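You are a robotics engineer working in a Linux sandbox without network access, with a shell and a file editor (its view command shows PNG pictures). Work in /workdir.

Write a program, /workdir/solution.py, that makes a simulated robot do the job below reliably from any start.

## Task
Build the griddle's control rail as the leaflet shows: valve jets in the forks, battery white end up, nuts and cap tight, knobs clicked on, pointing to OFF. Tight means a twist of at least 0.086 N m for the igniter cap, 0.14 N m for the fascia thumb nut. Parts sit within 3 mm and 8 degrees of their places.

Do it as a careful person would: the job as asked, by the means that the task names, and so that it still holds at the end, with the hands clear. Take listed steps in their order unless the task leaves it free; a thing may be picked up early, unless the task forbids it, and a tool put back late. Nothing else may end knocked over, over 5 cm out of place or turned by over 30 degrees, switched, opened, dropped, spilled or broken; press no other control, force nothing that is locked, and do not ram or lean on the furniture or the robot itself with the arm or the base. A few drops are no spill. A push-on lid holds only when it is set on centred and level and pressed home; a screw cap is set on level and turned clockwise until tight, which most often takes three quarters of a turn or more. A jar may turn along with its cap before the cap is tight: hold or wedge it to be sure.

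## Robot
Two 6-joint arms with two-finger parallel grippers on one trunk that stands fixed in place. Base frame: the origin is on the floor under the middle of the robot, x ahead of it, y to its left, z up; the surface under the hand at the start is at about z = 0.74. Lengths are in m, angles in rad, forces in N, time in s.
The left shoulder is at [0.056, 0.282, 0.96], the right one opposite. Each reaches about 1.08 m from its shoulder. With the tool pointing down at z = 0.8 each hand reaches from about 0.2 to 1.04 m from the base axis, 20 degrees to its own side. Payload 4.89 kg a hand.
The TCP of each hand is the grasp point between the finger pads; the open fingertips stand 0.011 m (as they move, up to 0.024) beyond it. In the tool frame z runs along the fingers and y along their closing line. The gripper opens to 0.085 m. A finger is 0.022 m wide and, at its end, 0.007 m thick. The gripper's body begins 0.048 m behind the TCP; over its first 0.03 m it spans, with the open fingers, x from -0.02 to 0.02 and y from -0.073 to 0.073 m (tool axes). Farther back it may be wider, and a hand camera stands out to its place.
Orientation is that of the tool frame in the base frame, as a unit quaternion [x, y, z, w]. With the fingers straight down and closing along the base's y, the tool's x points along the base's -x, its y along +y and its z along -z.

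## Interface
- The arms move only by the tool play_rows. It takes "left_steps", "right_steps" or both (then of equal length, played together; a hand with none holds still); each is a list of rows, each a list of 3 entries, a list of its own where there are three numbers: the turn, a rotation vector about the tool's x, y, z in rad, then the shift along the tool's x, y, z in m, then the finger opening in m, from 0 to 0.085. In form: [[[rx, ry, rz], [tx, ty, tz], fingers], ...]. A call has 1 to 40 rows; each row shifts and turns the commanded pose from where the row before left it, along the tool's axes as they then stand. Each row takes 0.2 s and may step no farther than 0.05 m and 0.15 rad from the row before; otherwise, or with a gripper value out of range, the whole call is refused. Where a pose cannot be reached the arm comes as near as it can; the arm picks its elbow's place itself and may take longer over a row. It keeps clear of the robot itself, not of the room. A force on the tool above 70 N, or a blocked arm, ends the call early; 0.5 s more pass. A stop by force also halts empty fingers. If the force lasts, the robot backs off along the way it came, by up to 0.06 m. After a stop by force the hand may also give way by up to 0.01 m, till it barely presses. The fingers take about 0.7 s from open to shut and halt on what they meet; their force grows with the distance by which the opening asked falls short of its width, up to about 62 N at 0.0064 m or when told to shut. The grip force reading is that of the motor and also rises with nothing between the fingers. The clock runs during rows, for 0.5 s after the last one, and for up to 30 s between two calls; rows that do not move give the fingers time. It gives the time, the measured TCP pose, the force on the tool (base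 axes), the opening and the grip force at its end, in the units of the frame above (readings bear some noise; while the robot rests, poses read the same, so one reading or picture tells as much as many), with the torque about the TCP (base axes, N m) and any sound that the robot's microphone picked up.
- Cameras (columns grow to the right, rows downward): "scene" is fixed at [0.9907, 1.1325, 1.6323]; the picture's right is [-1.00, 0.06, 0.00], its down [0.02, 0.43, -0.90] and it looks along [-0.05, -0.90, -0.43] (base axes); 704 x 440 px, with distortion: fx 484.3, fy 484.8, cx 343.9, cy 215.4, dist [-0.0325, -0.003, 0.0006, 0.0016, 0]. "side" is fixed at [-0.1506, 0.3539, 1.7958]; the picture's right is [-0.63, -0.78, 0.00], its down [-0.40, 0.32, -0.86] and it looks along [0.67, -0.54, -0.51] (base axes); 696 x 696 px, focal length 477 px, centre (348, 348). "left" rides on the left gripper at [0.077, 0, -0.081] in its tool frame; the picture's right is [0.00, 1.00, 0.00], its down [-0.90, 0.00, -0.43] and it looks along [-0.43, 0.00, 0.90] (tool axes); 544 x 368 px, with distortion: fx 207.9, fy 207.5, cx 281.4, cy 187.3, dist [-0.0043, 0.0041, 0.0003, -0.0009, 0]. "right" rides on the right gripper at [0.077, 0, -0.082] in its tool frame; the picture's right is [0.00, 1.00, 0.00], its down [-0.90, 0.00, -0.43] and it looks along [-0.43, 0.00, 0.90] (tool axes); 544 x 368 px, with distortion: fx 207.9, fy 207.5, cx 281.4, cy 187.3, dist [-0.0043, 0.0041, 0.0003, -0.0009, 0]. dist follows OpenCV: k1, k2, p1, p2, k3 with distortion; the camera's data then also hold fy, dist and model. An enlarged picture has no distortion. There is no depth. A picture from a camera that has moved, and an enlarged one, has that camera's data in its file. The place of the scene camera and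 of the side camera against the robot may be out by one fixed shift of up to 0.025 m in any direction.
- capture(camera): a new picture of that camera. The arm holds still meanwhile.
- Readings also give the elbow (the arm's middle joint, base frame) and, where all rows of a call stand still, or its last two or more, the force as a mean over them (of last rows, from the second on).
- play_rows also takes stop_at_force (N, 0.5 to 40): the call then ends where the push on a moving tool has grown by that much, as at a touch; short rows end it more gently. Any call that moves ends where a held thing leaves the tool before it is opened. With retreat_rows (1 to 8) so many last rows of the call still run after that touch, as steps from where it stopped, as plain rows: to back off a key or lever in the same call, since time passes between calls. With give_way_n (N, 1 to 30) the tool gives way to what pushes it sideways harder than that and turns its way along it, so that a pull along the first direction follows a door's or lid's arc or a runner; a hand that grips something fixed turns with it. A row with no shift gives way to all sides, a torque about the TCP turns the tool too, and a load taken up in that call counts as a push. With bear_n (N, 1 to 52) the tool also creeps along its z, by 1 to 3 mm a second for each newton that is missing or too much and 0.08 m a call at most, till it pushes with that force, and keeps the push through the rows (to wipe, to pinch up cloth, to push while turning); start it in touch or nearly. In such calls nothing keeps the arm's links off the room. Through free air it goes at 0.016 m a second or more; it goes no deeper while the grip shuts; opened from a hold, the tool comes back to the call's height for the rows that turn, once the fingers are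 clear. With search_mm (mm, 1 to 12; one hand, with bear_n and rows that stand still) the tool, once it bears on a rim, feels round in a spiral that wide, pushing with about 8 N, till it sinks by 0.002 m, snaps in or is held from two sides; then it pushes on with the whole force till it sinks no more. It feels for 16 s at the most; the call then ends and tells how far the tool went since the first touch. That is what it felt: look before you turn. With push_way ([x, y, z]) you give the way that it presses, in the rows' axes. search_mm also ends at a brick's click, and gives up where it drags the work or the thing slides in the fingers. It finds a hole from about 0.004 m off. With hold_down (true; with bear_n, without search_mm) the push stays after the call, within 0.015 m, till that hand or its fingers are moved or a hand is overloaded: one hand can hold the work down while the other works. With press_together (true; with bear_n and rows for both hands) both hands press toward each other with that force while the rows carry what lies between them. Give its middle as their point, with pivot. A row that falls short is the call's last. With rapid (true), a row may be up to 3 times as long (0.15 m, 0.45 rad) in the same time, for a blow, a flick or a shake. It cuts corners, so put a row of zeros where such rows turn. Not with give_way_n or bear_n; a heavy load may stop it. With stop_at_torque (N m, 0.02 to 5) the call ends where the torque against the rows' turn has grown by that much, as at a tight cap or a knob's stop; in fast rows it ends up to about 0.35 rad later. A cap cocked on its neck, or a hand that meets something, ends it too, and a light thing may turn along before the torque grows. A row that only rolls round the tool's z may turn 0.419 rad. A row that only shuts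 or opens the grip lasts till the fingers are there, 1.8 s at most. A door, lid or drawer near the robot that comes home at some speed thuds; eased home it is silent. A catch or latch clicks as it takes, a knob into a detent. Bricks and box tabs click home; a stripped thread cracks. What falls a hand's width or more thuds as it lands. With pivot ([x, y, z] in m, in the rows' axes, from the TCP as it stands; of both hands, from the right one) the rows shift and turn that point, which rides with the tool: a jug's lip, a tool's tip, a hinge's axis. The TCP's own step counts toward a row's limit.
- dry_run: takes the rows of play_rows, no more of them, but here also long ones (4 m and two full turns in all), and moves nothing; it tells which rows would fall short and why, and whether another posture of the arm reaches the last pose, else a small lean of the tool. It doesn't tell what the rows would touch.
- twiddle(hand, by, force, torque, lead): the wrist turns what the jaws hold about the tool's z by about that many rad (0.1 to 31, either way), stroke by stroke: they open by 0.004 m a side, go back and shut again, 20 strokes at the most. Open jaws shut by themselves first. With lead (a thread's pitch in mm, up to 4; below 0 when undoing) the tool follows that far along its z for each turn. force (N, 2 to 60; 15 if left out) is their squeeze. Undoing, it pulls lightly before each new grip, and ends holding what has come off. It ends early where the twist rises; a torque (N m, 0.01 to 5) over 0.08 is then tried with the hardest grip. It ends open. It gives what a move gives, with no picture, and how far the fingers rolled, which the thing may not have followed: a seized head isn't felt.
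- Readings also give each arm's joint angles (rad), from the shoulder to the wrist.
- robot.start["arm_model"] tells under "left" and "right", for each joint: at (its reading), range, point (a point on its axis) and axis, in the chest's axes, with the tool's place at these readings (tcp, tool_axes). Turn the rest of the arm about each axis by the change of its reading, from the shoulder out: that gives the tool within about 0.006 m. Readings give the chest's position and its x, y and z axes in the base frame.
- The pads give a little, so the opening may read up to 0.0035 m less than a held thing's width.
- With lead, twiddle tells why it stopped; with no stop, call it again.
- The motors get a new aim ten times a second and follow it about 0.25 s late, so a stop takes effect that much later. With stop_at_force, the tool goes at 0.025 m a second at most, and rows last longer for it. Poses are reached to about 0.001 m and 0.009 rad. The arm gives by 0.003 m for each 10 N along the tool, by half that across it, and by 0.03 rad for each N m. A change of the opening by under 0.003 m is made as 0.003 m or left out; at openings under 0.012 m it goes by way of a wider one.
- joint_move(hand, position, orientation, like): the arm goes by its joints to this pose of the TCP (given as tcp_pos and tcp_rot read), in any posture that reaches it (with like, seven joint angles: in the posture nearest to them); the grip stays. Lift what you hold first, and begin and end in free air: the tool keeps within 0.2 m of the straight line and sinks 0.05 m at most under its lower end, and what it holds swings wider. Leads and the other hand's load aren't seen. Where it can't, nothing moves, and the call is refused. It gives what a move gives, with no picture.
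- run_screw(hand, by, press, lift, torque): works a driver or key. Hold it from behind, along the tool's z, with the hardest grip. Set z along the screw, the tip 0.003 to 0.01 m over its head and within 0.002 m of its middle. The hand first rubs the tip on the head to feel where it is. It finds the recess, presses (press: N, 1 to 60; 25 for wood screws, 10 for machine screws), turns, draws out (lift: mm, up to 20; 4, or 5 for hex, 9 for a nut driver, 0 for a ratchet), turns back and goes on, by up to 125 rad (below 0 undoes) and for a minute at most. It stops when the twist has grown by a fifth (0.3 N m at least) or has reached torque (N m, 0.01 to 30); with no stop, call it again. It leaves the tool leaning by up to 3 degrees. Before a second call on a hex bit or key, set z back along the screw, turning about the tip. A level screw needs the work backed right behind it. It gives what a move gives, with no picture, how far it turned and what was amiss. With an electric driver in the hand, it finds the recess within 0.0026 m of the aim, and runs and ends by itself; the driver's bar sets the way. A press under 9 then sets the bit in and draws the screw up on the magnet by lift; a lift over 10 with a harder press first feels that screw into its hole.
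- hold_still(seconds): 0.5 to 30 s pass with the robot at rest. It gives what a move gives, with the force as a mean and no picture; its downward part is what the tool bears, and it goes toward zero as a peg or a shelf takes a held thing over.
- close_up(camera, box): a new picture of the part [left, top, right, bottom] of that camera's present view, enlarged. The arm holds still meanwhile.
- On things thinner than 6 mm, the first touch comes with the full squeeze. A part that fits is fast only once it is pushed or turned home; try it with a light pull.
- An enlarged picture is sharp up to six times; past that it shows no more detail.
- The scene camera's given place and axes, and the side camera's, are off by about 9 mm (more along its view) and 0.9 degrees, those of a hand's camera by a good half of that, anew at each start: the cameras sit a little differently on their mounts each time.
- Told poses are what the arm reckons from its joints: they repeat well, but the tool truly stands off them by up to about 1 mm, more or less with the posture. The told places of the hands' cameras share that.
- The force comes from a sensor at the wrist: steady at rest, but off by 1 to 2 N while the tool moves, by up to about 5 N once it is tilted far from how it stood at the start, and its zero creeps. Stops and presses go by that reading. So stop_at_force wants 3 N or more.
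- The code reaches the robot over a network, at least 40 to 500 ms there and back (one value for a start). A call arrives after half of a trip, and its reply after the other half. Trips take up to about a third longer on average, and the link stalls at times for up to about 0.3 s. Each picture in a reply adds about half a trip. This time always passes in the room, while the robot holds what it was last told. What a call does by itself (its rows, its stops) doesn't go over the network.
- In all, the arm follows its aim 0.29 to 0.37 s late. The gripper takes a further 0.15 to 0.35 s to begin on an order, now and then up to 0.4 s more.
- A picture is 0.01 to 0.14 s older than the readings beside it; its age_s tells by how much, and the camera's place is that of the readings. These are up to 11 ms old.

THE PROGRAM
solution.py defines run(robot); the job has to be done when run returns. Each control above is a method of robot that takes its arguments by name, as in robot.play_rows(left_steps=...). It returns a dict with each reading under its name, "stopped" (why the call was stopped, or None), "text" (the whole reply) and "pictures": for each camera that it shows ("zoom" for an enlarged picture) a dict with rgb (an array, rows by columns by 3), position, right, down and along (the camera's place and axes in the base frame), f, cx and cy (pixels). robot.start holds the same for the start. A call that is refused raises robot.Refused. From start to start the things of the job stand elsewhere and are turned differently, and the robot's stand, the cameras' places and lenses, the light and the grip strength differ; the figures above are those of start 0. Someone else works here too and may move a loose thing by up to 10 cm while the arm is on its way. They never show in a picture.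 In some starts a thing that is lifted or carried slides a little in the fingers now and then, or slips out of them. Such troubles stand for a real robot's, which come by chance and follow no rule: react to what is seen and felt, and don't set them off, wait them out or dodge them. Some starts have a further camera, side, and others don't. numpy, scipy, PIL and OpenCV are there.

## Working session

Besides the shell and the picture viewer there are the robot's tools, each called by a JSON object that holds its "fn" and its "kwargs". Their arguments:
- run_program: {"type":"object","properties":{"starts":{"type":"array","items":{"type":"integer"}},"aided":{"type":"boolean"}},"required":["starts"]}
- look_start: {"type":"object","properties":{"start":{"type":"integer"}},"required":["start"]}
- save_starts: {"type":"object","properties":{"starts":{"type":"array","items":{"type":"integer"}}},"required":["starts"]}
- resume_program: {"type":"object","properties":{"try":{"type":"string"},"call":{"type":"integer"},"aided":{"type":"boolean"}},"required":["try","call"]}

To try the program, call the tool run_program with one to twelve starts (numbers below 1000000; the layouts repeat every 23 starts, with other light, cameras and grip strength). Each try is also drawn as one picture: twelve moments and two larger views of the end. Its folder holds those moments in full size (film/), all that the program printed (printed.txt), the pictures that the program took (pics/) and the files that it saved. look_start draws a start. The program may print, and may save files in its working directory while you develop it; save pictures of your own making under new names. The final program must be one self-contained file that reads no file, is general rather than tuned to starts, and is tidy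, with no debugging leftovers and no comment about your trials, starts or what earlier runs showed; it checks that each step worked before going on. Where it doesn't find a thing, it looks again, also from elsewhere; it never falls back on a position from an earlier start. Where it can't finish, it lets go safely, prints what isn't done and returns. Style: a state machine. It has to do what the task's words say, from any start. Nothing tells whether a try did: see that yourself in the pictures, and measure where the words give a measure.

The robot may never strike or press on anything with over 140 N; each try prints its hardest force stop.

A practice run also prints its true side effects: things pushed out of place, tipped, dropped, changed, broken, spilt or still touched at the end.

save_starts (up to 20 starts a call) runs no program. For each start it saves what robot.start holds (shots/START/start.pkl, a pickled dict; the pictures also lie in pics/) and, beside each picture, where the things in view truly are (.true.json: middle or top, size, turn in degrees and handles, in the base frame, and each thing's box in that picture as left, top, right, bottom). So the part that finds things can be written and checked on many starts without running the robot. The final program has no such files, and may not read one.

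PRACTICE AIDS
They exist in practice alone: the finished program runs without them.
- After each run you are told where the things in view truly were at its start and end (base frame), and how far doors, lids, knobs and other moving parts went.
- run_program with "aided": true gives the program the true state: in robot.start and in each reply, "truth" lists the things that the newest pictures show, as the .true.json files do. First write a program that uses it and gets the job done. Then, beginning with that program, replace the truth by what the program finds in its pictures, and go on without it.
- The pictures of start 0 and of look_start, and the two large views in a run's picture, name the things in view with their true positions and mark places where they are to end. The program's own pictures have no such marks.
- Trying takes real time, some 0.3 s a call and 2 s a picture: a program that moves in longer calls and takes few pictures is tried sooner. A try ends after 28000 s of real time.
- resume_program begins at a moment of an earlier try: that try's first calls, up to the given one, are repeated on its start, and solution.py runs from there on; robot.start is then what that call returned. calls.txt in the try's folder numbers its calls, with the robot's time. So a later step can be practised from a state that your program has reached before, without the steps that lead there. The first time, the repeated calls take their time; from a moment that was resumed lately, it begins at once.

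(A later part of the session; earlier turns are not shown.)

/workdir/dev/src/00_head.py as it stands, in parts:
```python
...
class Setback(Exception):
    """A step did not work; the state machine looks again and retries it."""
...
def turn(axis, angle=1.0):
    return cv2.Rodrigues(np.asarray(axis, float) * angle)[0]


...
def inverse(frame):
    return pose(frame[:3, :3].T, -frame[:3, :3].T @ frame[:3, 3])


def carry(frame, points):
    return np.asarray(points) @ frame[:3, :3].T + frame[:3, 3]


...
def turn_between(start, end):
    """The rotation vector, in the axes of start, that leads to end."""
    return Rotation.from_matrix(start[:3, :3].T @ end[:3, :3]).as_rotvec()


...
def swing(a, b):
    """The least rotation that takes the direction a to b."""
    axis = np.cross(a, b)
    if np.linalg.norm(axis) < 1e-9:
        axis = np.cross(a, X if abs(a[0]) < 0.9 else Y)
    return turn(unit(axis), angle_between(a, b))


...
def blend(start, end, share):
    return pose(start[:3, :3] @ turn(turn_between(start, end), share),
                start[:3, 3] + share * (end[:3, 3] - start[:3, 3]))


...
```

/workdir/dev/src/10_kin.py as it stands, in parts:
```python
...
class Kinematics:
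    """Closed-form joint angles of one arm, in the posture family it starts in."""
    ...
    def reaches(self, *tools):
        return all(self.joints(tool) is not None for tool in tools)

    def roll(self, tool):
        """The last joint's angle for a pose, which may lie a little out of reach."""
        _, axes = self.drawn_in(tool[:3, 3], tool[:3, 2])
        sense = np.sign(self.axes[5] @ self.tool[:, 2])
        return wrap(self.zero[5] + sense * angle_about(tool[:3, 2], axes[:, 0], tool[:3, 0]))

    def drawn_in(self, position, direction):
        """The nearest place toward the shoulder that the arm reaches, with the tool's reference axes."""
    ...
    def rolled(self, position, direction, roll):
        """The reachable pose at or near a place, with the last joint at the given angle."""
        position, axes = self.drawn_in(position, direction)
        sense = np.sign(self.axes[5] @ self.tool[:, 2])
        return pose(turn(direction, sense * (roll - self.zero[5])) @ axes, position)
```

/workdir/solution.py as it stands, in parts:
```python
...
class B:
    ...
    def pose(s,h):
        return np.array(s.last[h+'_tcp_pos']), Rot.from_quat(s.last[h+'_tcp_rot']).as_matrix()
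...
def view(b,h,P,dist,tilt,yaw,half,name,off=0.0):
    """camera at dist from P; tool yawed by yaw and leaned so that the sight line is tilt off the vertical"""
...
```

```bash
cd /workdir; cat > dev/src/60_arm.py <<'EOF'

# --------------------------------------------------------------------------
# Arms
# --------------------------------------------------------------------------

TRAVEL_HEIGHT = 0.19
WIDE_OPEN = 0.085


class Arm:
    """One arm with its gripper and camera. It keeps track of the pose last commanded."""

    ROW_SHIFT, ROW_TURN, ROW_ROLL, MOST_ROWS = 0.048, 0.145, 0.4, 40

    def __init__(self, robot, hand, table):
        self.robot, self.hand = robot, hand
        self.kinematics = Kinematics(robot.start, hand)
        self.reply = robot.start
        self.aim, self.doubt = self.tool, 1.0
        self.opening = min(self.reply[hand + "_opening"], WIDE_OPEN)
        self.camera = Camera(robot.start["pictures"][hand], self.tool)
        self.travel_level = table + TRAVEL_HEIGHT
        self.held = None

    @property
    def tool(self):
        return pose(Rotation.from_quat(self.reply[self.hand + "_tcp_rot"]).as_matrix(),
                    self.reply[self.hand + "_tcp_pos"])

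    @property
    def width(self):
        return self.reply[self.hand + "_opening"]

    @property
    def force(self):
        return np.array(self.reply[self.hand + "_ft_force"])

    @property
    def moment(self):
        return np.array(self.reply[self.hand + "_moment"])

    def _resync(self):
        self.aim, self.doubt = self.tool, 25.0

    def play(self, path, loaded=False, **options):
        """Runs through poses, one to a row. Returns why it was stopped, or None."""
        for first in range(0, len(path), self.MOST_ROWS):
            rows = []
            for target in path[first:first + self.MOST_ROWS]:
                shift = self.aim[:3, :3].T @ (target[:3, 3] - self.aim[:3, 3])
                rows.append([turn_between(self.aim, target).round(7).tolist(), shift.round(7).tolist(),
                             float(self.opening)])
                self.aim = target
            self.reply = self.robot.play_rows(**{self.hand + "_steps": rows}, **options)
            if self.reply["stopped"] or "bear_n" in options or "give_way_n" in options:
                self._resync()
                return self.reply["stopped"]
        if not loaded:
            gain = 1.0 if gap(self.aim, self.tool) > 3 * MM else self.doubt / (self.doubt + 1)
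            self.aim = blend(self.aim, self.tool, gain)
            self.doubt = self.doubt * (1 - gain) + 0.02 if gain < 1 else 1.0
        return None

    def _rows_needed(self, start, end, step):
        spin = turn_between(start, end)
        only_roll = gap(start, end) < 1e-9 and np.hypot(spin[0], spin[1]) < 1e-9
        return max(gap(start, end) / step, np.linalg.norm(spin) / (self.ROW_ROLL if only_roll else self.ROW_TURN))

    def line(self, start, end, step=ROW_SHIFT):
        count = max(1, int(np.ceil(self._rows_needed(start, end, step))))
        return [blend(start, end, (i + 1) / count) for i in range(count)]

    def _resample(self, corners):
        """Evenly spaced rows along a dense chain of poses."""
        costs = np.cumsum([0] + [max(gap(a, b) / self.ROW_SHIFT, np.linalg.norm(turn_between(a, b)) / self.ROW_TURN)
                                 for a, b in zip(corners, corners[1:])])
        marks = np.linspace(0, costs[-1], max(1, int(np.ceil(costs[-1]))) + 1)[1:]
        places = np.interp(marks, costs + 1e-9 * np.arange(len(costs)), np.arange(len(costs)))
        return [blend(corners[min(int(p), len(corners) - 2)], corners[min(int(p), len(corners) - 2) + 1],
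                      p - min(int(p), len(corners) - 2)) for p in places[:-1]] + [corners[-1]]

    def sweep(self, start, end):
        """Rows from one pose to another that stay within reach and within the wrist's range."""
        kinematics = self.kinematics
        rolls = kinematics.roll(start), kinematics.roll(end)
        lean = Rotation.from_matrix(swing(start[:3, 2], end[:3, 2])).as_rotvec()
        count = int(max(gap(start, end) / 0.03, abs(rolls[1] - rolls[0]) / 0.15, np.linalg.norm(lean) / 0.15)) + 1
        between = [kinematics.rolled(start[:3, 3] + s * (end[:3, 3] - start[:3, 3]), turn(lean, s) @ start[:3, 2],
                                     rolls[0] + s * (rolls[1] - rolls[0])) for s in np.arange(1, count) / count]
        return self._resample([start] + between + [end])

    def _raised(self, tool, level):
        if tool[2, 3] >= level:
            return tool
        position, _ = self.kinematics.drawn_in(np.array([tool[0, 3], tool[1, 3], level]), tool[:3, 2])
        return pose(tool[:3, :3], position)

    def _free_move(self, path):
        if self.play(path + path[-1:]):
            raise Setback(f"the {self.hand} arm was stopped on its way: {self.reply['stopped']}")
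        if gap(self.tool, path[-1]) > 6 * MM:
            raise Setback(f"the {self.hand} arm fell short of its aim")

    def go(self, target, step=ROW_SHIFT):
        """A straight move through free air."""
        self._free_move(self.line(self.aim, target, step))

    def travel(self, target, level=None):
        """Up to a safe level, across, and down to the target."""
        level = self.travel_level if level is None else level
        corners = [self.aim, self._raised(self.aim, level), self._raised(target, level), target]
        path = []
        for start, end in zip(corners, corners[1:]):
            if start is not end:
                path += self.sweep(start, end)
        self._free_move(path)

    def touch(self, target, force, step=0.003):
        """Moves straight toward the target until it feels the force. True if it did."""
        return self.play(self.line(self.aim, target, step), stop_at_force=force) is not None

    def bear(self, force, rows=3, **options):
        """Pushes with a steady force along the tool, or along push_way."""
        return self.play([self.aim] * rows, bear_n=force, **options)

    def set_fingers(self, opening):
        self.opening = float(np.clip(opening, 0, WIDE_OPEN))
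        self.play([self.aim], loaded=True)

    def twiddle(self, **options):
        self.reply = self.robot.twiddle(hand=self.hand, **options)
        self.opening = min(self.width, WIDE_OPEN)
        self._resync()

    def look(self, centre=None, radius=None, box=None):
        """An enlarged picture of a ball of space, or of a box in the camera's view."""
        if box is None:
            box = self.camera.box_round(self.tool, centre, radius)
        picture = self.robot.close_up(camera=self.hand, box=box)["pictures"]["zoom"]
        return View(picture, self.camera, self.width)

EOF
cat > dev/src/30_camera.py <<'EOF'

# --------------------------------------------------------------------------
# Cameras
# --------------------------------------------------------------------------

def told_pose(picture):
    axes = np.array([picture["right"], picture["down"], picture["along"]], float).T
    return pose(Rotation.from_matrix(axes).as_matrix(), picture["position"])


class Camera:
    """A hand's camera. Its mount is told only roughly; correction holds what was measured on top of that."""

    def __init__(self, picture, tool):
        self.mount = inverse(tool) @ told_pose(picture)
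        self.correction = np.eye(4)
        self.focal, self.middle = picture["f"], np.array([picture["cx"], picture["cy"]])
        self.size = np.array(picture["rgb"].shape[1::-1])

    def box_round(self, tool, centre, radius):
        local = carry(inverse(tool @ self.mount @ self.correction), centre)
        depth = max(local[2], 0.02)
        half = self.focal * radius * np.linalg.norm(local) / depth ** 2 * self.size / self.size[1]
        half = np.clip(half, self.size / 12, self.size / 2)
        middle = np.clip(self.middle + self.focal * local[:2] / depth, half, self.size - half)
        return np.round(np.concatenate([middle - half, middle + half])).astype(int).tolist()

    def tool_for(self, centre, distance, heading, slant, lean=0.0):
        """The tool pose from which the camera sees a point at that distance, heading and angle off the vertical."""
        rotation = turn(Z, heading) @ TOOL_DOWN @ turn(Y, -lean)
        sight = turn(Z, heading) @ [np.sin(slant), 0, -np.cos(slant)]
        return pose(rotation, centre - distance * sight - rotation @ self.mount[:3, 3])


class View:
    """One undistorted picture with the place it was taken from."""

    def __init__(self, picture, camera, opening):
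        self.rgb = np.ascontiguousarray(picture["rgb"])
        self.camera, self.opening = camera, opening
        self.told = told_pose(picture)
        self.tool = self.told @ inverse(camera.mount)
        self.focal = float(picture["f"])
        self.middle = np.array([picture["cx"], picture["cy"]]) - 0.5
        self.size = np.array(self.rgb.shape[1::-1])

EOF
cat > dev/build.sh <<'EOF'
#!/bin/bash
# build.sh [extra.py] : concatenates the sources (and an experiment, which may redefine run) into solution.py
cd /workdir; cat dev/src/*.py "$@" > solution.py; python3 -m py_compile solution.py && wc -l solution.py
EOF
chmod +x dev/build.sh; mkdir -p dev/exp data; cat > dev/exp/collect.py <<'EOF'
import pickle, os
def run(robot):
    arms={h:Arm(robot,h,0.74) for h in HANDS}
    out=dict(start={k:v for k,v in robot.start.items()},views=[])
    truth={}
    def note(r):
        for t in r.get('truth',[]): truth[(t['name'],tuple(t['centre']))]=t
    note(robot.start)
    def snap(arm,tag,centre=None,radius=None,box=None,**info):
        if box is None: box=arm.camera.box_round(arm.tool,centre,radius)
        r=robot.close_up(camera=arm.hand,box=box); note(r)
        out['views'].append(dict(tag=tag,hand=arm.hand,picture=r['pictures']['zoom'],opening=arm.width,**info))
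    def park(arm):
        arm.travel(pose(TOOL_DOWN,[0.45,0.55 if arm.hand=='left' else -0.6,1.05]))
    park(arms['right'])
    fas=[t for t in truth.values() if t['name']=='control fascia'][0]
    for h in HANDS:
        arm=arms[h]
        for y in ((0.33,0.05) if h=='left' else (-0.22,-0.5)):
            arm.travel(pose(TOOL_DOWN@turn(Y,0.25),[0.80,y,1.04]))
            for box in ([20,0,340,216],[222,0,542,216]):
                snap(arm,'survey',box=box)
            snap(arm,'wide',box=[0,0,544,368])
        rail=[t for t in truth.values() if t['name']=='gas rail'][0]['centre']
        ry=rail[1]-0.013; sgn=1 if h=='left' else -1
        P=np.array([rail[0],ry+sgn*0.16,0.80])
        for dist,hd,sl,lean in ((0.26,0,0.1,0),(0.16,0,0.5,0),(0.16,1.5,0.5,0),(0.16,-1.5,0.5,0),(0.16,sgn*-2.4,0.5,0),(0.17,0,1.0,0.6),(0.17,-sgn*0.9,0.9,0.5)):
            T=arm.camera.tool_for(P,dist,hd,sl,lean)
            T[2,3]=max(T[2,3],0.88)
            T[:3,3]=arm.kinematics.drawn_in(T[:3,3],T[:3,2])[0]
            if not arm.kinematics.reaches(T): print('skip',h,dist,hd); continue
            arm.travel(T,0.88); snap(arm,'calib',P,0.05)
        for t in list(truth.values()):
            if t['name'] in('gas rail','griddle board','griddle leaflet','control fascia'): continue
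            c=np.array(t['centre'])
            if (c[1]>ry+0.03)!=(h=='left'): continue
            big=t['name'] in('gas valve','igniter barrel','igniter battery')
            for k,(hd,sl) in enumerate(((0,0.35),(-sgn*1.3,0.6))):
                T=arm.camera.tool_for(c,0.19,hd,sl,0.1*k)
                T[:3,3]=arm.kinematics.drawn_in(T[:3,3],T[:3,2])[0]
                arm.travel(T,0.87 if gap(T,arm.tool)>0.12 else 0.8); snap(arm,'part',c,0.048 if big else 0.036,truth=t)
        if h=='left': park(arm)
    out['truth']=list(truth.values())
    pickle.dump(out,open('/workdir/data/%s.pkl'%os.getcwd().split('start')[-1],'wb'))
    print(len(out['views']))
EOF
dev/build.sh dev/exp/collect.py
```

```text
420 solution.py
```

{"fn": "run_program", "kwargs": {"starts": [0,3,14], "aided": true}}

```text
start 0: the program crashed; ended at 8 s after 6 calls; force stops 0; side effects: none; picture: runs/007_start0/film.png
truly, at the start (base frame, m): gas valve middle [0.934, 0.297, 0.783], turned -42.0 degrees; gas valve middle [0.751, 0.214, 0.783], turned 58.0 degrees; gas valve middle [0.658, 0.285, 0.783], turned 84.0 degrees; gas valve middle [0.839, 0.268, 0.783], turned 95.0 degrees; igniter barrel middle [0.699, 0.148, 0.778], turned -30.0 degrees; igniter battery middle [0.636, 0.017, 0.765], turned -115.0 degrees; control fascia middle [0.925, -0.065, 0.757], turned -90.0 degrees; burner knob middle [0.744, -0.505, 0.753], turned 88.0 degrees; burner knob middle [0.67, -0.471, 0.765], turned 120.0 degrees; burner knob middle [0.894, -0.357, 0.765], turned -160.0 degrees; burner knob middle [0.772, -0.454, 0.765], turned -91.0 degrees; igniter cap middle [0.608, -0.164, 0.754], turned -98.0 degrees; fascia thumb nut middle [0.631, -0.22, 0.747], turned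 64.0 degrees; fascia thumb nut middle [0.67, -0.247, 0.759], turned -84.0 degrees; gas rail middle [0.795, -0.052, 0.798], turned -90.0 degrees
truly, at the end (base frame, m): gas valve middle [0.934, 0.297, 0.783], turned -42.0 degrees; gas valve middle [0.751, 0.214, 0.783], turned 58.0 degrees; gas valve middle [0.658, 0.285, 0.783], turned 84.0 degrees; gas valve middle [0.839, 0.268, 0.783], turned 95.0 degrees; igniter barrel middle [0.699, 0.148, 0.778], turned -30.0 degrees; igniter battery middle [0.636, 0.017, 0.765], turned -115.0 degrees; control fascia middle [0.925, -0.065, 0.757], turned -90.0 degrees; burner knob middle [0.744, -0.505, 0.753], turned 88.0 degrees; burner knob middle [0.67, -0.471, 0.765], turned 120.0 degrees; burner knob middle [0.894, -0.357, 0.765], turned -160.0 degrees; burner knob middle [0.772, -0.454, 0.765], turned -91.0 degrees; igniter cap middle [0.608, -0.164, 0.754], turned -98.0 degrees; fascia thumb nut middle [0.631, -0.22, 0.747], turned 64.0 degrees; fascia thumb nut middle [0.67, -0.247, 0.759], turned -84.0 degrees; gas rail middle [0.795, -0.052, 0.798], turned -90.0 degrees; griddle board middle [0.81, -0.065, 0.753], turned -90.0 degrees
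Traceback (most recent call last):
  File "solution.py", line 395, in run
    arm.travel(pose(TOOL_DOWN@turn(Y,0.25),[0.80,y,1.04]))
    ~~~~~~~~~~^^^^^^^^^^^^^^^^^^^^^^^^^^^^^^^^^^^^^^^^^^^^
  File "solution.py", line 350, in travel
    self._free_move(path)
    ~~~~~~~~~~~~~~~^^^^^^
  File "solution.py", line 336, in _free_move
    raise Setback(f"the {self.hand} arm fell short of its aim")
<run_path>.Setback: the left arm fell short of its aim

start 3: the program crashed; ended at 8 s after 6 calls; force stops 0; side effects: none; picture: runs/007_start3/film.png
truly, at the start (base frame, m): gas valve middle [0.663, 0.076, 0.783], turned 102.0 degrees; gas valve middle [0.927, 0.276, 0.783], turned 121.0 degrees; gas valve middle [0.658, 0.382, 0.783], turned 136.0 degrees; gas valve middle [0.813, 0.291, 0.767], turned 68.0 degrees; igniter barrel middle [0.655, 0.305, 0.778], turned -13.0 degrees; igniter battery middle [0.617, -0.027, 0.765], turned -152.0 degrees; control fascia middle [0.925, -0.015, 0.757], turned -90.0 degrees; burner knob middle [0.606, -0.292, 0.753], turned -108.0 degrees; burner knob middle [0.774, -0.468, 0.753], turned 156.0 degrees; burner knob middle [0.869, -0.33, 0.765], turned 99.0 degrees; burner knob middle [0.755, -0.292, 0.765], turned 135.0 degrees; igniter cap middle [0.599, -0.113, 0.754], turned 24.0 degrees; fascia thumb nut middle [0.636, 0.018, 0.75], turned -92.0 degrees; fascia thumb nut middle [0.657, -0.195, 0.759], turned 117.0 degrees; gas rail middle [0.795, -0.002, 0.798], turned -90.0 degrees
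truly, at the end (base frame, m): gas valve middle [0.663, 0.076, 0.783], turned 102.0 degrees; gas valve middle [0.927, 0.276, 0.783], turned 121.0 degrees; gas valve middle [0.658, 0.382, 0.783], turned 136.0 degrees; gas valve middle [0.813, 0.291, 0.767], turned 68.0 degrees; igniter barrel middle [0.655, 0.305, 0.778], turned -13.0 degrees; igniter battery middle [0.617, -0.027, 0.765], turned -152.0 degrees; control fascia middle [0.925, -0.015, 0.757], turned -90.0 degrees; burner knob middle [0.606, -0.292, 0.753], turned -108.0 degrees; burner knob middle [0.774, -0.468, 0.753], turned 156.0 degrees; burner knob middle [0.869, -0.33, 0.765], turned 99.0 degrees; burner knob middle [0.755, -0.292, 0.765], turned 135.0 degrees; igniter cap middle [0.599, -0.113, 0.754], turned 24.0 degrees; fascia thumb nut middle [0.636, 0.018, 0.75], turned -92.0 degrees; fascia thumb nut middle [0.657, -0.195, 0.759], turned 117.0 degrees; gas rail middle [0.795, -0.002, 0.798], turned -90.0 degrees; griddle board middle [0.81, -0.015, 0.753], turned -90.0 degrees
Traceback (most recent call last):
  File "solution.py", line 395, in run
    arm.travel(pose(TOOL_DOWN@turn(Y,0.25),[0.80,y,1.04]))
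    ~~~~~~~~~~^^^^^^^^^^^^^^^^^^^^^^^^^^^^^^^^^^^^^^^^^^^^
  File "solution.py", line 350, in travel
    self._free_move(path)
    ~~~~~~~~~~~~~~~^^^^^^
  File "solution.py", line 336, in _free_move
    raise Setback(f"the {self.hand} arm fell short of its aim")
<run_path>.Setback: the left arm fell short of its aim

start 14: the program crashed; ended at 8 s after 6 calls; force stops 0; side effects: none; picture: runs/007_start14/film.png
truly, at the start (base frame, m): gas valve middle [0.927, 0.351, 0.783], turned -158.0 degrees; gas valve middle [0.81, 0.441, 0.783], turned 138.0 degrees; gas valve middle [0.862, 0.36, 0.783], turned 115.0 degrees; gas valve middle [0.691, 0.252, 0.783], turned -37.0 degrees; igniter barrel middle [0.655, 0.416, 0.778], turned 35.0 degrees; igniter battery middle [0.612, 0.005, 0.765], turned -6.0 degrees; control fascia middle [0.929, 0.013, 0.757], turned 84.0 degrees; burner knob middle [0.749, -0.42, 0.755], turned -158.0 degrees; burner knob middle [0.665, -0.254, 0.765], turned -20.0 degrees; burner knob middle [0.896, -0.357, 0.765], turned 98.0 degrees; burner knob middle [0.941, -0.244, 0.765], turned 46.0 degrees; igniter cap middle [0.626, -0.038, 0.754], turned -90.0 degrees; fascia thumb nut middle [0.637, 0.024, 0.751], turned -90.0 degrees; fascia thumb nut middle [0.69, -0.15, 0.759], turned -90.0 degrees; gas rail middle [0.795, 0.048, 0.798], turned -90.0 degrees
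truly, at the end (base frame, m): gas valve middle [0.927, 0.351, 0.783], turned -158.0 degrees; gas valve middle [0.81, 0.441, 0.783], turned 138.0 degrees; gas valve middle [0.862, 0.36, 0.783], turned 115.0 degrees; gas valve middle [0.691, 0.252, 0.783], turned -37.0 degrees; igniter barrel middle [0.655, 0.416, 0.778], turned 35.0 degrees; igniter battery middle [0.612, 0.005, 0.765], turned -6.0 degrees; control fascia middle [0.929, 0.013, 0.757], turned 84.0 degrees; burner knob middle [0.749, -0.42, 0.755], turned -158.0 degrees; burner knob middle [0.665, -0.254, 0.765], turned -20.0 degrees; burner knob middle [0.896, -0.357, 0.765], turned 98.0 degrees; burner knob middle [0.941, -0.244, 0.765], turned 46.0 degrees; igniter cap middle [0.626, -0.038, 0.754], turned -90.0 degrees; fascia thumb nut middle [0.637, 0.024, 0.751], turned -90.0 degrees; fascia thumb nut middle [0.69, -0.15, 0.759], turned -90.0 degrees; gas rail middle [0.795, 0.048, 0.798], turned -90.0 degrees; griddle board middle [0.81, 0.035, 0.753], turned -90.0 degrees
Traceback (most recent call last):
  File "solution.py", line 395, in run
    arm.travel(pose(TOOL_DOWN@turn(Y,0.25),[0.80,y,1.04]))
    ~~~~~~~~~~^^^^^^^^^^^^^^^^^^^^^^^^^^^^^^^^^^^^^^^^^^^^
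  File "solution.py", line 350, in travel
    self._free_move(path)
    ~~~~~~~~~~~~~~~^^^^^^
  File "solution.py", line 336, in _free_move
    raise Setback(f"the {self.hand} arm fell short of its aim")
<run_path>.Setback: the left arm fell short of its aim
```

```bash
cd /workdir; ls -la --time-style=full-iso data runs/*/solution.py | tail -12
```

```text
-rw-r--r-- 1 agent agent  2381 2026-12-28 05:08:30.376961211 +0000 runs/003_start0/solution.py
-rw-r--r-- 1 agent agent  2943 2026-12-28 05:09:35.572743593 +0000 runs/004_start0/solution.py
-rw-r--r-- 1 agent agent  4137 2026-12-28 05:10:37.801520432 +0000 runs/005_start0/solution.py
-rw-r--r-- 1 agent agent  4125 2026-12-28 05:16:26.583014240 +0000 runs/006_start0/solution.py
-rw-r--r-- 1 agent agent 18512 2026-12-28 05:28:13.846356904 +0000 runs/007_start0/solution.py
-rw-r--r-- 1 agent agent 18512 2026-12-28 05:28:14.291332872 +0000 runs/007_start14/solution.py
-rw-r--r-- 1 agent agent 18512 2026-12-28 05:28:14.111915424 +0000 runs/007_start3/solution.py

data:
total 8
drwxr-xr-x 2 agent agent 4096 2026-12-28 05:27:49.022307688 +0000 .
drwxr-xr-x 9 agent agent 4096 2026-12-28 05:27:49.055957025 +0000 ..
```

```bash
cd /workdir
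python3 - <<'EOF'
p='/workdir/dev/exp/collect.py'
s=open(p).read()
a=s.index("        for y in ((0.33"); b=s.index("        rail=[t for")
s=s[:a]+"""        sgn=1 if h=='left' else -1
        for y in ((0.44,0.18) if h=='left' else (-0.12,-0.37,-0.62)):
            T=arm.camera.tool_for(np.array([0.80,y,0.74]),0.39,-sgn*np.pi/2,0)
            T[:3,3]=arm.kinematics.drawn_in(T[:3,3],T[:3,2])[0]
            arm.travel(T)
            snap(arm,'survey',box=[110,0,453,232])
"""+s[b:]
s=s.replace("""        rail=[t for t in truth.values() if t['name']=='gas rail'][0]['centre']
""","""        rail=[t for t in truth.values() if t['name']=='gas rail']
        if not rail: snap(arm,'wide',box=[0,0,544,368]); rail=[t for t in truth.values() if t['name']=='gas rail']
        rail=rail[0]['centre'] if rail else np.array([t for t in truth.values() if t['name']=='griddle board'][0]['centre'])+[-0.015,0.013,0]
""")
open(p,'w').write(s)
EOF
dev/build.sh dev/exp/collect.py
```

```text
423 solution.py
```

{"fn": "run_program", "kwargs": {"starts": [0,3,14,17,19,11], "aided": true}}

```text
start 0: the program ran to its end; ended at 153 s after 96 calls; force stops 0; side effects: none; picture: runs/008_start0/film.png
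truly, at the start (base frame, m): gas valve middle [0.934, 0.297, 0.783], turned -42.0 degrees; gas valve middle [0.751, 0.214, 0.783], turned 58.0 degrees; gas valve middle [0.658, 0.285, 0.783], turned 84.0 degrees; gas valve middle [0.839, 0.268, 0.783], turned 95.0 degrees; igniter barrel middle [0.699, 0.148, 0.778], turned -30.0 degrees; igniter battery middle [0.636, 0.017, 0.765], turned -115.0 degrees; control fascia middle [0.925, -0.065, 0.757], turned -90.0 degrees; burner knob middle [0.744, -0.505, 0.753], turned 88.0 degrees; burner knob middle [0.67, -0.471, 0.765], turned 120.0 degrees; burner knob middle [0.894, -0.357, 0.765], turned -160.0 degrees; burner knob middle [0.772, -0.454, 0.765], turned -91.0 degrees; igniter cap middle [0.608, -0.164, 0.754], turned -98.0 degrees; fascia thumb nut middle [0.631, -0.22, 0.747], turned 64.0 degrees; fascia thumb nut middle [0.67, -0.247, 0.759], turned -84.0 degrees; gas rail middle [0.795, -0.052, 0.798], turned -90.0 degrees
truly, at the end (base frame, m): gas valve middle [0.934, 0.297, 0.783], turned -42.0 degrees; gas valve middle [0.751, 0.214, 0.783], turned 58.0 degrees; gas valve middle [0.658, 0.285, 0.783], turned 84.0 degrees; gas valve middle [0.839, 0.268, 0.783], turned 95.0 degrees; igniter barrel middle [0.677, 0.076, 0.778], turned -31.0 degrees; igniter battery middle [0.636, 0.017, 0.765], turned -115.0 degrees; control fascia middle [0.925, -0.065, 0.757], turned -90.0 degrees; burner knob middle [0.744, -0.505, 0.753], turned 88.0 degrees; burner knob middle [0.67, -0.471, 0.765], turned 120.0 degrees; burner knob middle [0.894, -0.357, 0.765], turned -160.0 degrees; burner knob middle [0.772, -0.454, 0.765], turned -91.0 degrees; igniter cap middle [0.608, -0.164, 0.754], turned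 -98.0 degrees; fascia thumb nut middle [0.631, -0.22, 0.747], turned 64.0 degrees; fascia thumb nut middle [0.67, -0.247, 0.759], turned -84.0 degrees; orange t-shirt middle [1.053, -0.602, 0.775], its own corners (two of the hem, then the upper outer ends) [[1.048, -0.683, 0.742], [1.03, -0.607, 0.741], [1.151, -0.586, 0.741], [0.98, -0.663, 0.743]], the middle of its top edge [1.106, -0.511, 0.742], 17% lying open
47

start 3: the program ran to its end; ended at 162 s after 96 calls; force stops 0; side effects: none; picture: runs/008_start3/film.png
truly, at the start (base frame, m): gas valve middle [0.663, 0.076, 0.783], turned 102.0 degrees; gas valve middle [0.927, 0.276, 0.783], turned 121.0 degrees; gas valve middle [0.658, 0.382, 0.783], turned 136.0 degrees; gas valve middle [0.813, 0.291, 0.767], turned 68.0 degrees; igniter barrel middle [0.655, 0.305, 0.778], turned -13.0 degrees; igniter battery middle [0.617, -0.027, 0.765], turned -152.0 degrees; control fascia middle [0.925, -0.015, 0.757], turned -90.0 degrees; burner knob middle [0.606, -0.292, 0.753], turned -108.0 degrees; burner knob middle [0.774, -0.468, 0.753], turned 156.0 degrees; burner knob middle [0.869, -0.33, 0.765], turned 99.0 degrees; burner knob middle [0.755, -0.292, 0.765], turned 135.0 degrees; igniter cap middle [0.599, -0.113, 0.754], turned 24.0 degrees; fascia thumb nut middle [0.636, 0.018, 0.75], turned -92.0 degrees; fascia thumb nut middle [0.657, -0.195, 0.759], turned 117.0 degrees; gas rail middle [0.795, -0.002, 0.798], turned -90.0 degrees
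truly, at the end (base frame, m): gas valve middle [0.663, 0.076, 0.783], turned 102.0 degrees; gas valve middle [0.927, 0.276, 0.783], turned 121.0 degrees; gas valve middle [0.658, 0.382, 0.783], turned 136.0 degrees; gas valve middle [0.813, 0.291, 0.767], turned 68.0 degrees; igniter barrel middle [0.655, 0.305, 0.778], turned -13.0 degrees; igniter battery middle [0.617, -0.027, 0.765], turned -152.0 degrees; control fascia middle [0.925, -0.015, 0.757], turned -90.0 degrees; burner knob middle [0.606, -0.292, 0.753], turned -108.0 degrees; burner knob middle [0.774, -0.468, 0.753], turned 156.0 degrees; burner knob middle [0.869, -0.33, 0.765], turned 99.0 degrees; burner knob middle [0.755, -0.292, 0.765], turned 135.0 degrees; igniter cap middle [0.599, -0.113, 0.754], turned 24.0 degrees; fascia thumb nut middle [0.636, 0.018, 0.75], turned -92.0 degrees; fascia thumb nut middle [0.657, -0.195, 0.759], turned 117.0 degrees; orange t-shirt middle [1.053, -0.552, 0.775], its own corners (two of the hem, then the upper outer ends) [[1.048, -0.633, 0.742], [1.03, -0.557, 0.741], [1.151, -0.536, 0.741], [0.98, -0.613, 0.743]], the middle of its top edge [1.106, -0.461, 0.742], 17% lying open
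47

start 14: the program ran to its end; ended at 162 s after 96 calls; force stops 0; side effects: none; picture: runs/008_start14/film.png
truly, at the start (base frame, m): gas valve middle [0.927, 0.351, 0.783], turned -158.0 degrees; gas valve middle [0.81, 0.441, 0.783], turned 138.0 degrees; gas valve middle [0.862, 0.36, 0.783], turned 115.0 degrees; gas valve middle [0.691, 0.252, 0.783], turned -37.0 degrees; igniter barrel middle [0.655, 0.416, 0.778], turned 35.0 degrees; igniter battery middle [0.612, 0.005, 0.765], turned -6.0 degrees; control fascia middle [0.929, 0.013, 0.757], turned 84.0 degrees; burner knob middle [0.749, -0.42, 0.755], turned -158.0 degrees; burner knob middle [0.665, -0.254, 0.765], turned -20.0 degrees; burner knob middle [0.896, -0.357, 0.765], turned 98.0 degrees; burner knob middle [0.941, -0.244, 0.765], turned 46.0 degrees; igniter cap middle [0.626, -0.038, 0.754], turned -90.0 degrees; fascia thumb nut middle [0.637, 0.024, 0.751], turned -90.0 degrees; fascia thumb nut middle [0.69, -0.15, 0.759], turned -90.0 degrees; gas rail middle [0.795, 0.048, 0.798], turned -90.0 degrees
truly, at the end (base frame, m): gas valve middle [0.927, 0.351, 0.783], turned -158.0 degrees; gas valve middle [0.81, 0.441, 0.783], turned 138.0 degrees; gas valve middle [0.862, 0.36, 0.783], turned 115.0 degrees; gas valve middle [0.691, 0.252, 0.783], turned -37.0 degrees; igniter barrel middle [0.655, 0.416, 0.778], turned 35.0 degrees; igniter battery middle [0.612, 0.005, 0.765], turned -6.0 degrees; control fascia middle [0.929, 0.013, 0.757], turned 84.0 degrees; burner knob middle [0.749, -0.42, 0.755], turned -158.0 degrees; burner knob middle [0.665, -0.254, 0.765], turned -20.0 degrees; burner knob middle [0.896, -0.357, 0.765], turned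 98.0 degrees; burner knob middle [0.941, -0.244, 0.765], turned 46.0 degrees; igniter cap middle [0.626, -0.038, 0.754], turned -90.0 degrees; fascia thumb nut middle [0.637, 0.024, 0.751], turned -90.0 degrees; fascia thumb nut middle [0.69, -0.15, 0.759], turned -90.0 degrees; orange t-shirt middle [1.053, -0.502, 0.775], its own corners (two of the hem, then the upper outer ends) [[1.048, -0.583, 0.742], [1.03, -0.507, 0.741], [1.151, -0.486, 0.741], [0.98, -0.563, 0.743]], the middle of its top edge [1.106, -0.411, 0.742], 17% lying open
47

start 17: the program ran to its end; ended at 159 s after 96 calls; force stops 0; side effects: none; picture: runs/008_start17/film.png
truly, at the start (base frame, m): gas valve middle [0.759, 0.16, 0.783], turned 86.0 degrees; gas valve middle [0.901, 0.269, 0.783], turned 28.0 degrees; gas valve middle [0.678, 0.137, 0.783], turned 157.0 degrees; gas valve middle [0.703, 0.246, 0.783], turned 5.0 degrees; igniter barrel middle [0.882, 0.212, 0.778], turned -179.0 degrees; igniter battery middle [0.682, -0.105, 0.777], turned -73.0 degrees; control fascia middle [0.925, -0.115, 0.757], turned -90.0 degrees; burner knob middle [0.772, -0.556, 0.753], turned -131.0 degrees; burner knob middle [0.693, -0.572, 0.755], turned -156.0 degrees; burner knob middle [0.936, -0.373, 0.765], turned -63.0 degrees; burner knob middle [0.913, -0.454, 0.765], turned -118.0 degrees; igniter cap middle [0.616, -0.178, 0.755], turned 86.0 degrees; fascia thumb nut middle [0.7, -0.143, 0.759], turned 83.0 degrees; fascia thumb nut middle [0.667, -0.304, 0.759], turned 37.0 degrees; gas rail middle [0.795, -0.102, 0.798], turned -90.0 degrees; griddle board middle [0.81, -0.115, 0.753], turned -90.0 degrees
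truly, at the end (base frame, m): gas valve middle [0.759, 0.16, 0.783], turned 86.0 degrees; gas valve middle [0.901, 0.269, 0.783], turned 28.0 degrees; gas valve middle [0.678, 0.137, 0.783], turned 157.0 degrees; gas valve middle [0.703, 0.246, 0.783], turned 5.0 degrees; igniter barrel middle [0.882, 0.212, 0.778], turned -179.0 degrees; igniter battery middle [0.682, -0.105, 0.777], turned -73.0 degrees; control fascia middle [0.925, -0.115, 0.757], turned -90.0 degrees; burner knob middle [0.772, -0.556, 0.753], turned -131.0 degrees; burner knob middle [0.693, -0.572, 0.755], turned -156.0 degrees; burner knob middle [0.936, -0.373, 0.765], turned -63.0 degrees; burner knob middle [0.913, -0.454, 0.765], turned -118.0 degrees; igniter cap middle [0.616, -0.178, 0.755], turned 86.0 degrees; fascia thumb nut middle [0.7, -0.143, 0.759], turned 83.0 degrees; fascia thumb nut middle [0.667, -0.304, 0.759], turned 37.0 degrees; orange t-shirt middle [1.053, -0.652, 0.775], its own corners (two of the hem, then the upper outer ends) [[1.048, -0.733, 0.742], [1.03, -0.657, 0.741], [1.151, -0.636, 0.741], [0.98, -0.713, 0.743]], the middle of its top edge [1.106, -0.561, 0.742], 17% lying open
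47

start 19: the program ran to its end; ended at 169 s after 96 calls; force stops 0; side effects: none; picture: runs/008_start19/film.png
truly, at the start (base frame, m): gas valve middle [0.852, 0.228, 0.783], turned -83.0 degrees; gas valve middle [0.774, 0.173, 0.783], turned 35.0 degrees; gas valve middle [0.738, 0.002, 0.783], turned 164.0 degrees; gas valve middle [0.972, 0.226, 0.783], turned -66.0 degrees; igniter barrel middle [0.74, 0.094, 0.778], turned 166.0 degrees; igniter battery middle [0.687, -0.227, 0.765], turned 156.0 degrees; control fascia middle [1.011, -0.244, 0.752], turned -90.0 degrees; burner knob middle [0.886, -0.614, 0.753], turned 16.0 degrees; burner knob middle [0.756, -0.448, 0.765], turned 159.0 degrees; burner knob middle [0.958, -0.548, 0.765], turned 33.0 degrees; burner knob middle [0.82, -0.484, 0.765], turned -122.0 degrees; igniter cap middle [0.739, -0.284, 0.766], turned 91.0 degrees; fascia thumb nut middle [0.671, -0.155, 0.747], turned 162.0 degrees; fascia thumb nut middle [0.74, -0.35, 0.759], turned -90.0 degrees; gas rail middle [0.845, -0.152, 0.798], turned -90.0 degrees
truly, at the end (base frame, m): gas valve middle [0.852, 0.228, 0.783], turned -83.0 degrees; gas valve middle [0.774, 0.173, 0.783], turned 35.0 degrees; gas valve middle [0.738, 0.002, 0.783], turned 164.0 degrees; gas valve middle [0.972, 0.226, 0.783], turned -66.0 degrees; igniter barrel middle [0.74, 0.094, 0.778], turned 166.0 degrees; igniter battery middle [0.687, -0.227, 0.765], turned 156.0 degrees; control fascia middle [1.011, -0.244, 0.752], turned -90.0 degrees; burner knob middle [0.886, -0.614, 0.753], turned 16.0 degrees; burner knob middle [0.756, -0.448, 0.765], turned 159.0 degrees; burner knob middle [0.958, -0.548, 0.765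], turned 33.0 degrees; burner knob middle [0.82, -0.484, 0.765], turned -122.0 degrees; igniter cap middle [0.739, -0.284, 0.766], turned 91.0 degrees; fascia thumb nut middle [0.671, -0.155, 0.747], turned 162.0 degrees; fascia thumb nut middle [0.74, -0.35, 0.759], turned -90.0 degrees; orange t-shirt middle [1.103, -0.702, 0.775], its own corners (two of the hem, then the upper outer ends) [[1.098, -0.783, 0.742], [1.08, -0.707, 0.741], [1.201, -0.686, 0.741], [1.03, -0.763, 0.743]], the middle of its top edge [1.156, -0.61, 0.742], 17% lying open
47

start 11: the program ran to its end; ended at 180 s after 96 calls; force stops 0; side effects: none; picture: runs/008_start11/film.png
truly, at the start (base frame, m): gas valve middle [0.699, 0.133, 0.783], turned 98.0 degrees; gas valve middle [0.77, 0.239, 0.783], turned 126.0 degrees; gas valve middle [0.882, 0.306, 0.783], turned 107.0 degrees; gas valve middle [0.784, 0.322, 0.783], turned 103.0 degrees; igniter barrel middle [0.691, 0.329, 0.778], turned 4.0 degrees; igniter battery middle [0.62, 0.005, 0.747], turned 88.0 degrees; control fascia middle [0.947, -0.022, 0.757], turned 95.0 degrees; burner knob middle [0.677, -0.493, 0.761], turned -62.0 degrees; burner knob middle [0.634, -0.405, 0.759], turned 87.0 degrees; burner knob middle [0.789, -0.363, 0.765], turned -143.0 degrees; burner knob middle [0.891, -0.341, 0.765], turned -132.0 degrees; igniter cap middle [0.609, -0.076, 0.754], turned 83.0 degrees; fascia thumb nut middle [0.649, -0.123, 0.759], turned 2.0 degrees; fascia thumb nut middle [0.68, -0.268, 0.759], turned 35.0 degrees
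truly, at the end (base frame, m): gas valve middle [0.699, 0.133, 0.783], turned 98.0 degrees; gas valve middle [0.77, 0.239, 0.783], turned 126.0 degrees; gas valve middle [0.882, 0.306, 0.783], turned 107.0 degrees; gas valve middle [0.784, 0.322, 0.783], turned 103.0 degrees; igniter barrel middle [0.691, 0.329, 0.778], turned 4.0 degrees; igniter battery middle [0.62, 0.005, 0.747], turned 88.0 degrees; control fascia middle [0.947, -0.022, 0.757], turned 95.0 degrees; burner knob middle [0.677, -0.493, 0.761], turned -62.0 degrees; burner knob middle [0.634, -0.405, 0.759], turned 87.0 degrees; burner knob middle [0.789, -0.363, 0.765], turned -143.0 degrees; burner knob middle [0.891, -0.341, 0.765], turned -132.0 degrees; igniter cap middle [0.609, -0.076, 0.754], turned 83.0 degrees; fascia thumb nut middle [0.649, -0.123, 0.759], turned 2.0 degrees; fascia thumb nut middle [0.68, -0.268, 0.759], turned 35.0 degrees; orange t-shirt middle [1.053, -0.602, 0.775], its own corners (two of the hem, then the upper outer ends) [[1.048, -0.683, 0.742], [1.03, -0.607, 0.741], [1.151, -0.586, 0.741], [0.98, -0.663, 0.743]], the middle of its top edge [1.106, -0.511, 0.742], 17% lying open
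47
```

```bash
cd /workdir; ls -la --time-style=full-iso data runs/008*/solution.py | tail -14
```

```text
-rw-r--r-- 1 agent agent 18804 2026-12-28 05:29:07.122403700 +0000 runs/008_start17/solution.py
-rw-r--r-- 1 agent agent 18804 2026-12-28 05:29:26.864936531 +0000 runs/008_start19/solution.py
-rw-r--r-- 1 agent agent 18804 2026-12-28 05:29:08.659035089 +0000 runs/008_start3/solution.py

data:
total 187952
drwxr-xr-x 2 agent agent     4096 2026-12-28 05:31:52.151967279 +0000 .
drwxr-xr-x 9 agent agent     4096 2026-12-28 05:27:49.055957025 +0000 ..
-rw-r--r-- 1 agent agent 32072785 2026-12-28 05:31:27.863966254 +0000 0.pkl
-rw-r--r-- 1 agent agent 32072331 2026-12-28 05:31:52.171967279 +0000 11.pkl
-rw-r--r-- 1 agent agent 32072689 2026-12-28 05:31:28.903966298 +0000 14.pkl
-rw-r--r-- 1 agent agent 32072749 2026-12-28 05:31:26.263966187 +0000 17.pkl
-rw-r--r-- 1 agent agent 32072619 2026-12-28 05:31:48.095967107 +0000 19.pkl
-rw-r--r-- 1 agent agent 32072622 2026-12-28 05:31:32.947966469 +0000 3.pkl
```

```bash
cd /workdir; df -h . | tail -1; cat > dev/lib.py <<'EOF'
"""dev helpers: loads the sources into this namespace"""
import glob as _g, pickle, time, sys
for _f in sorted(_g.glob('/workdir/dev/src/*.py')):
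    exec(compile(open(_f).read(), _f, 'exec'))
np.set_printoptions(precision=4, suppress=True, linewidth=160)
def load(n):
    d=pickle.load(open(f'/workdir/data/{n}.pkl','rb')); s=d['start']
    cams={h:Camera(s['pictures'][h],pose(Rotation.from_quat(s[h+'_tcp_rot']).as_matrix(),s[h+'_tcp_pos'])) for h in HANDS}
    for v in d['views']: v['view']=View(v['picture'],cams[v['hand']],v['opening'])
    d['cams']=cams
    return d
def tile(ims,cols,out='/tmp/m.png',scale=1.0,labels=None):
    ims=[cv2.resize(np.ascontiguousarray(i),None,fx=scale,fy=scale,interpolation=cv2.INTER_AREA if scale<1 else cv2.INTER_CUBIC) for i in ims]
    H=max(i.shape[0] for i in ims);W=max(i.shape[1] for i in ims)
    o=np.zeros(((len(ims)+cols-1)//cols*H,cols*W,3),np.uint8)
    for k,i in enumerate(ims):
        if labels: cv2.putText(i,str(labels[k]),(3,14),0,0.45,(255,255,0),1)
        o[k//cols*H:k//cols*H+i.shape[0],k%cols*W:k%cols*W+i.shape[1]]=i
    cv2.imwrite(out,o[:,:,::-1])
EOF
cat > /tmp/t.py <<'EOF'
import sys; sys.path.insert(0,'/workdir/dev')
from lib import *
ims=[]
for n in (3,14,19,11):
    d=load(n); ims+=[v['view'].rgb for v in d['views'] if v['tag']=='survey']
tile(ims,5,scale=0.72)
EOF
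python3 /tmp/t.py
```

```text
/dev/vda        252G  2.0G   80G   3% /
```

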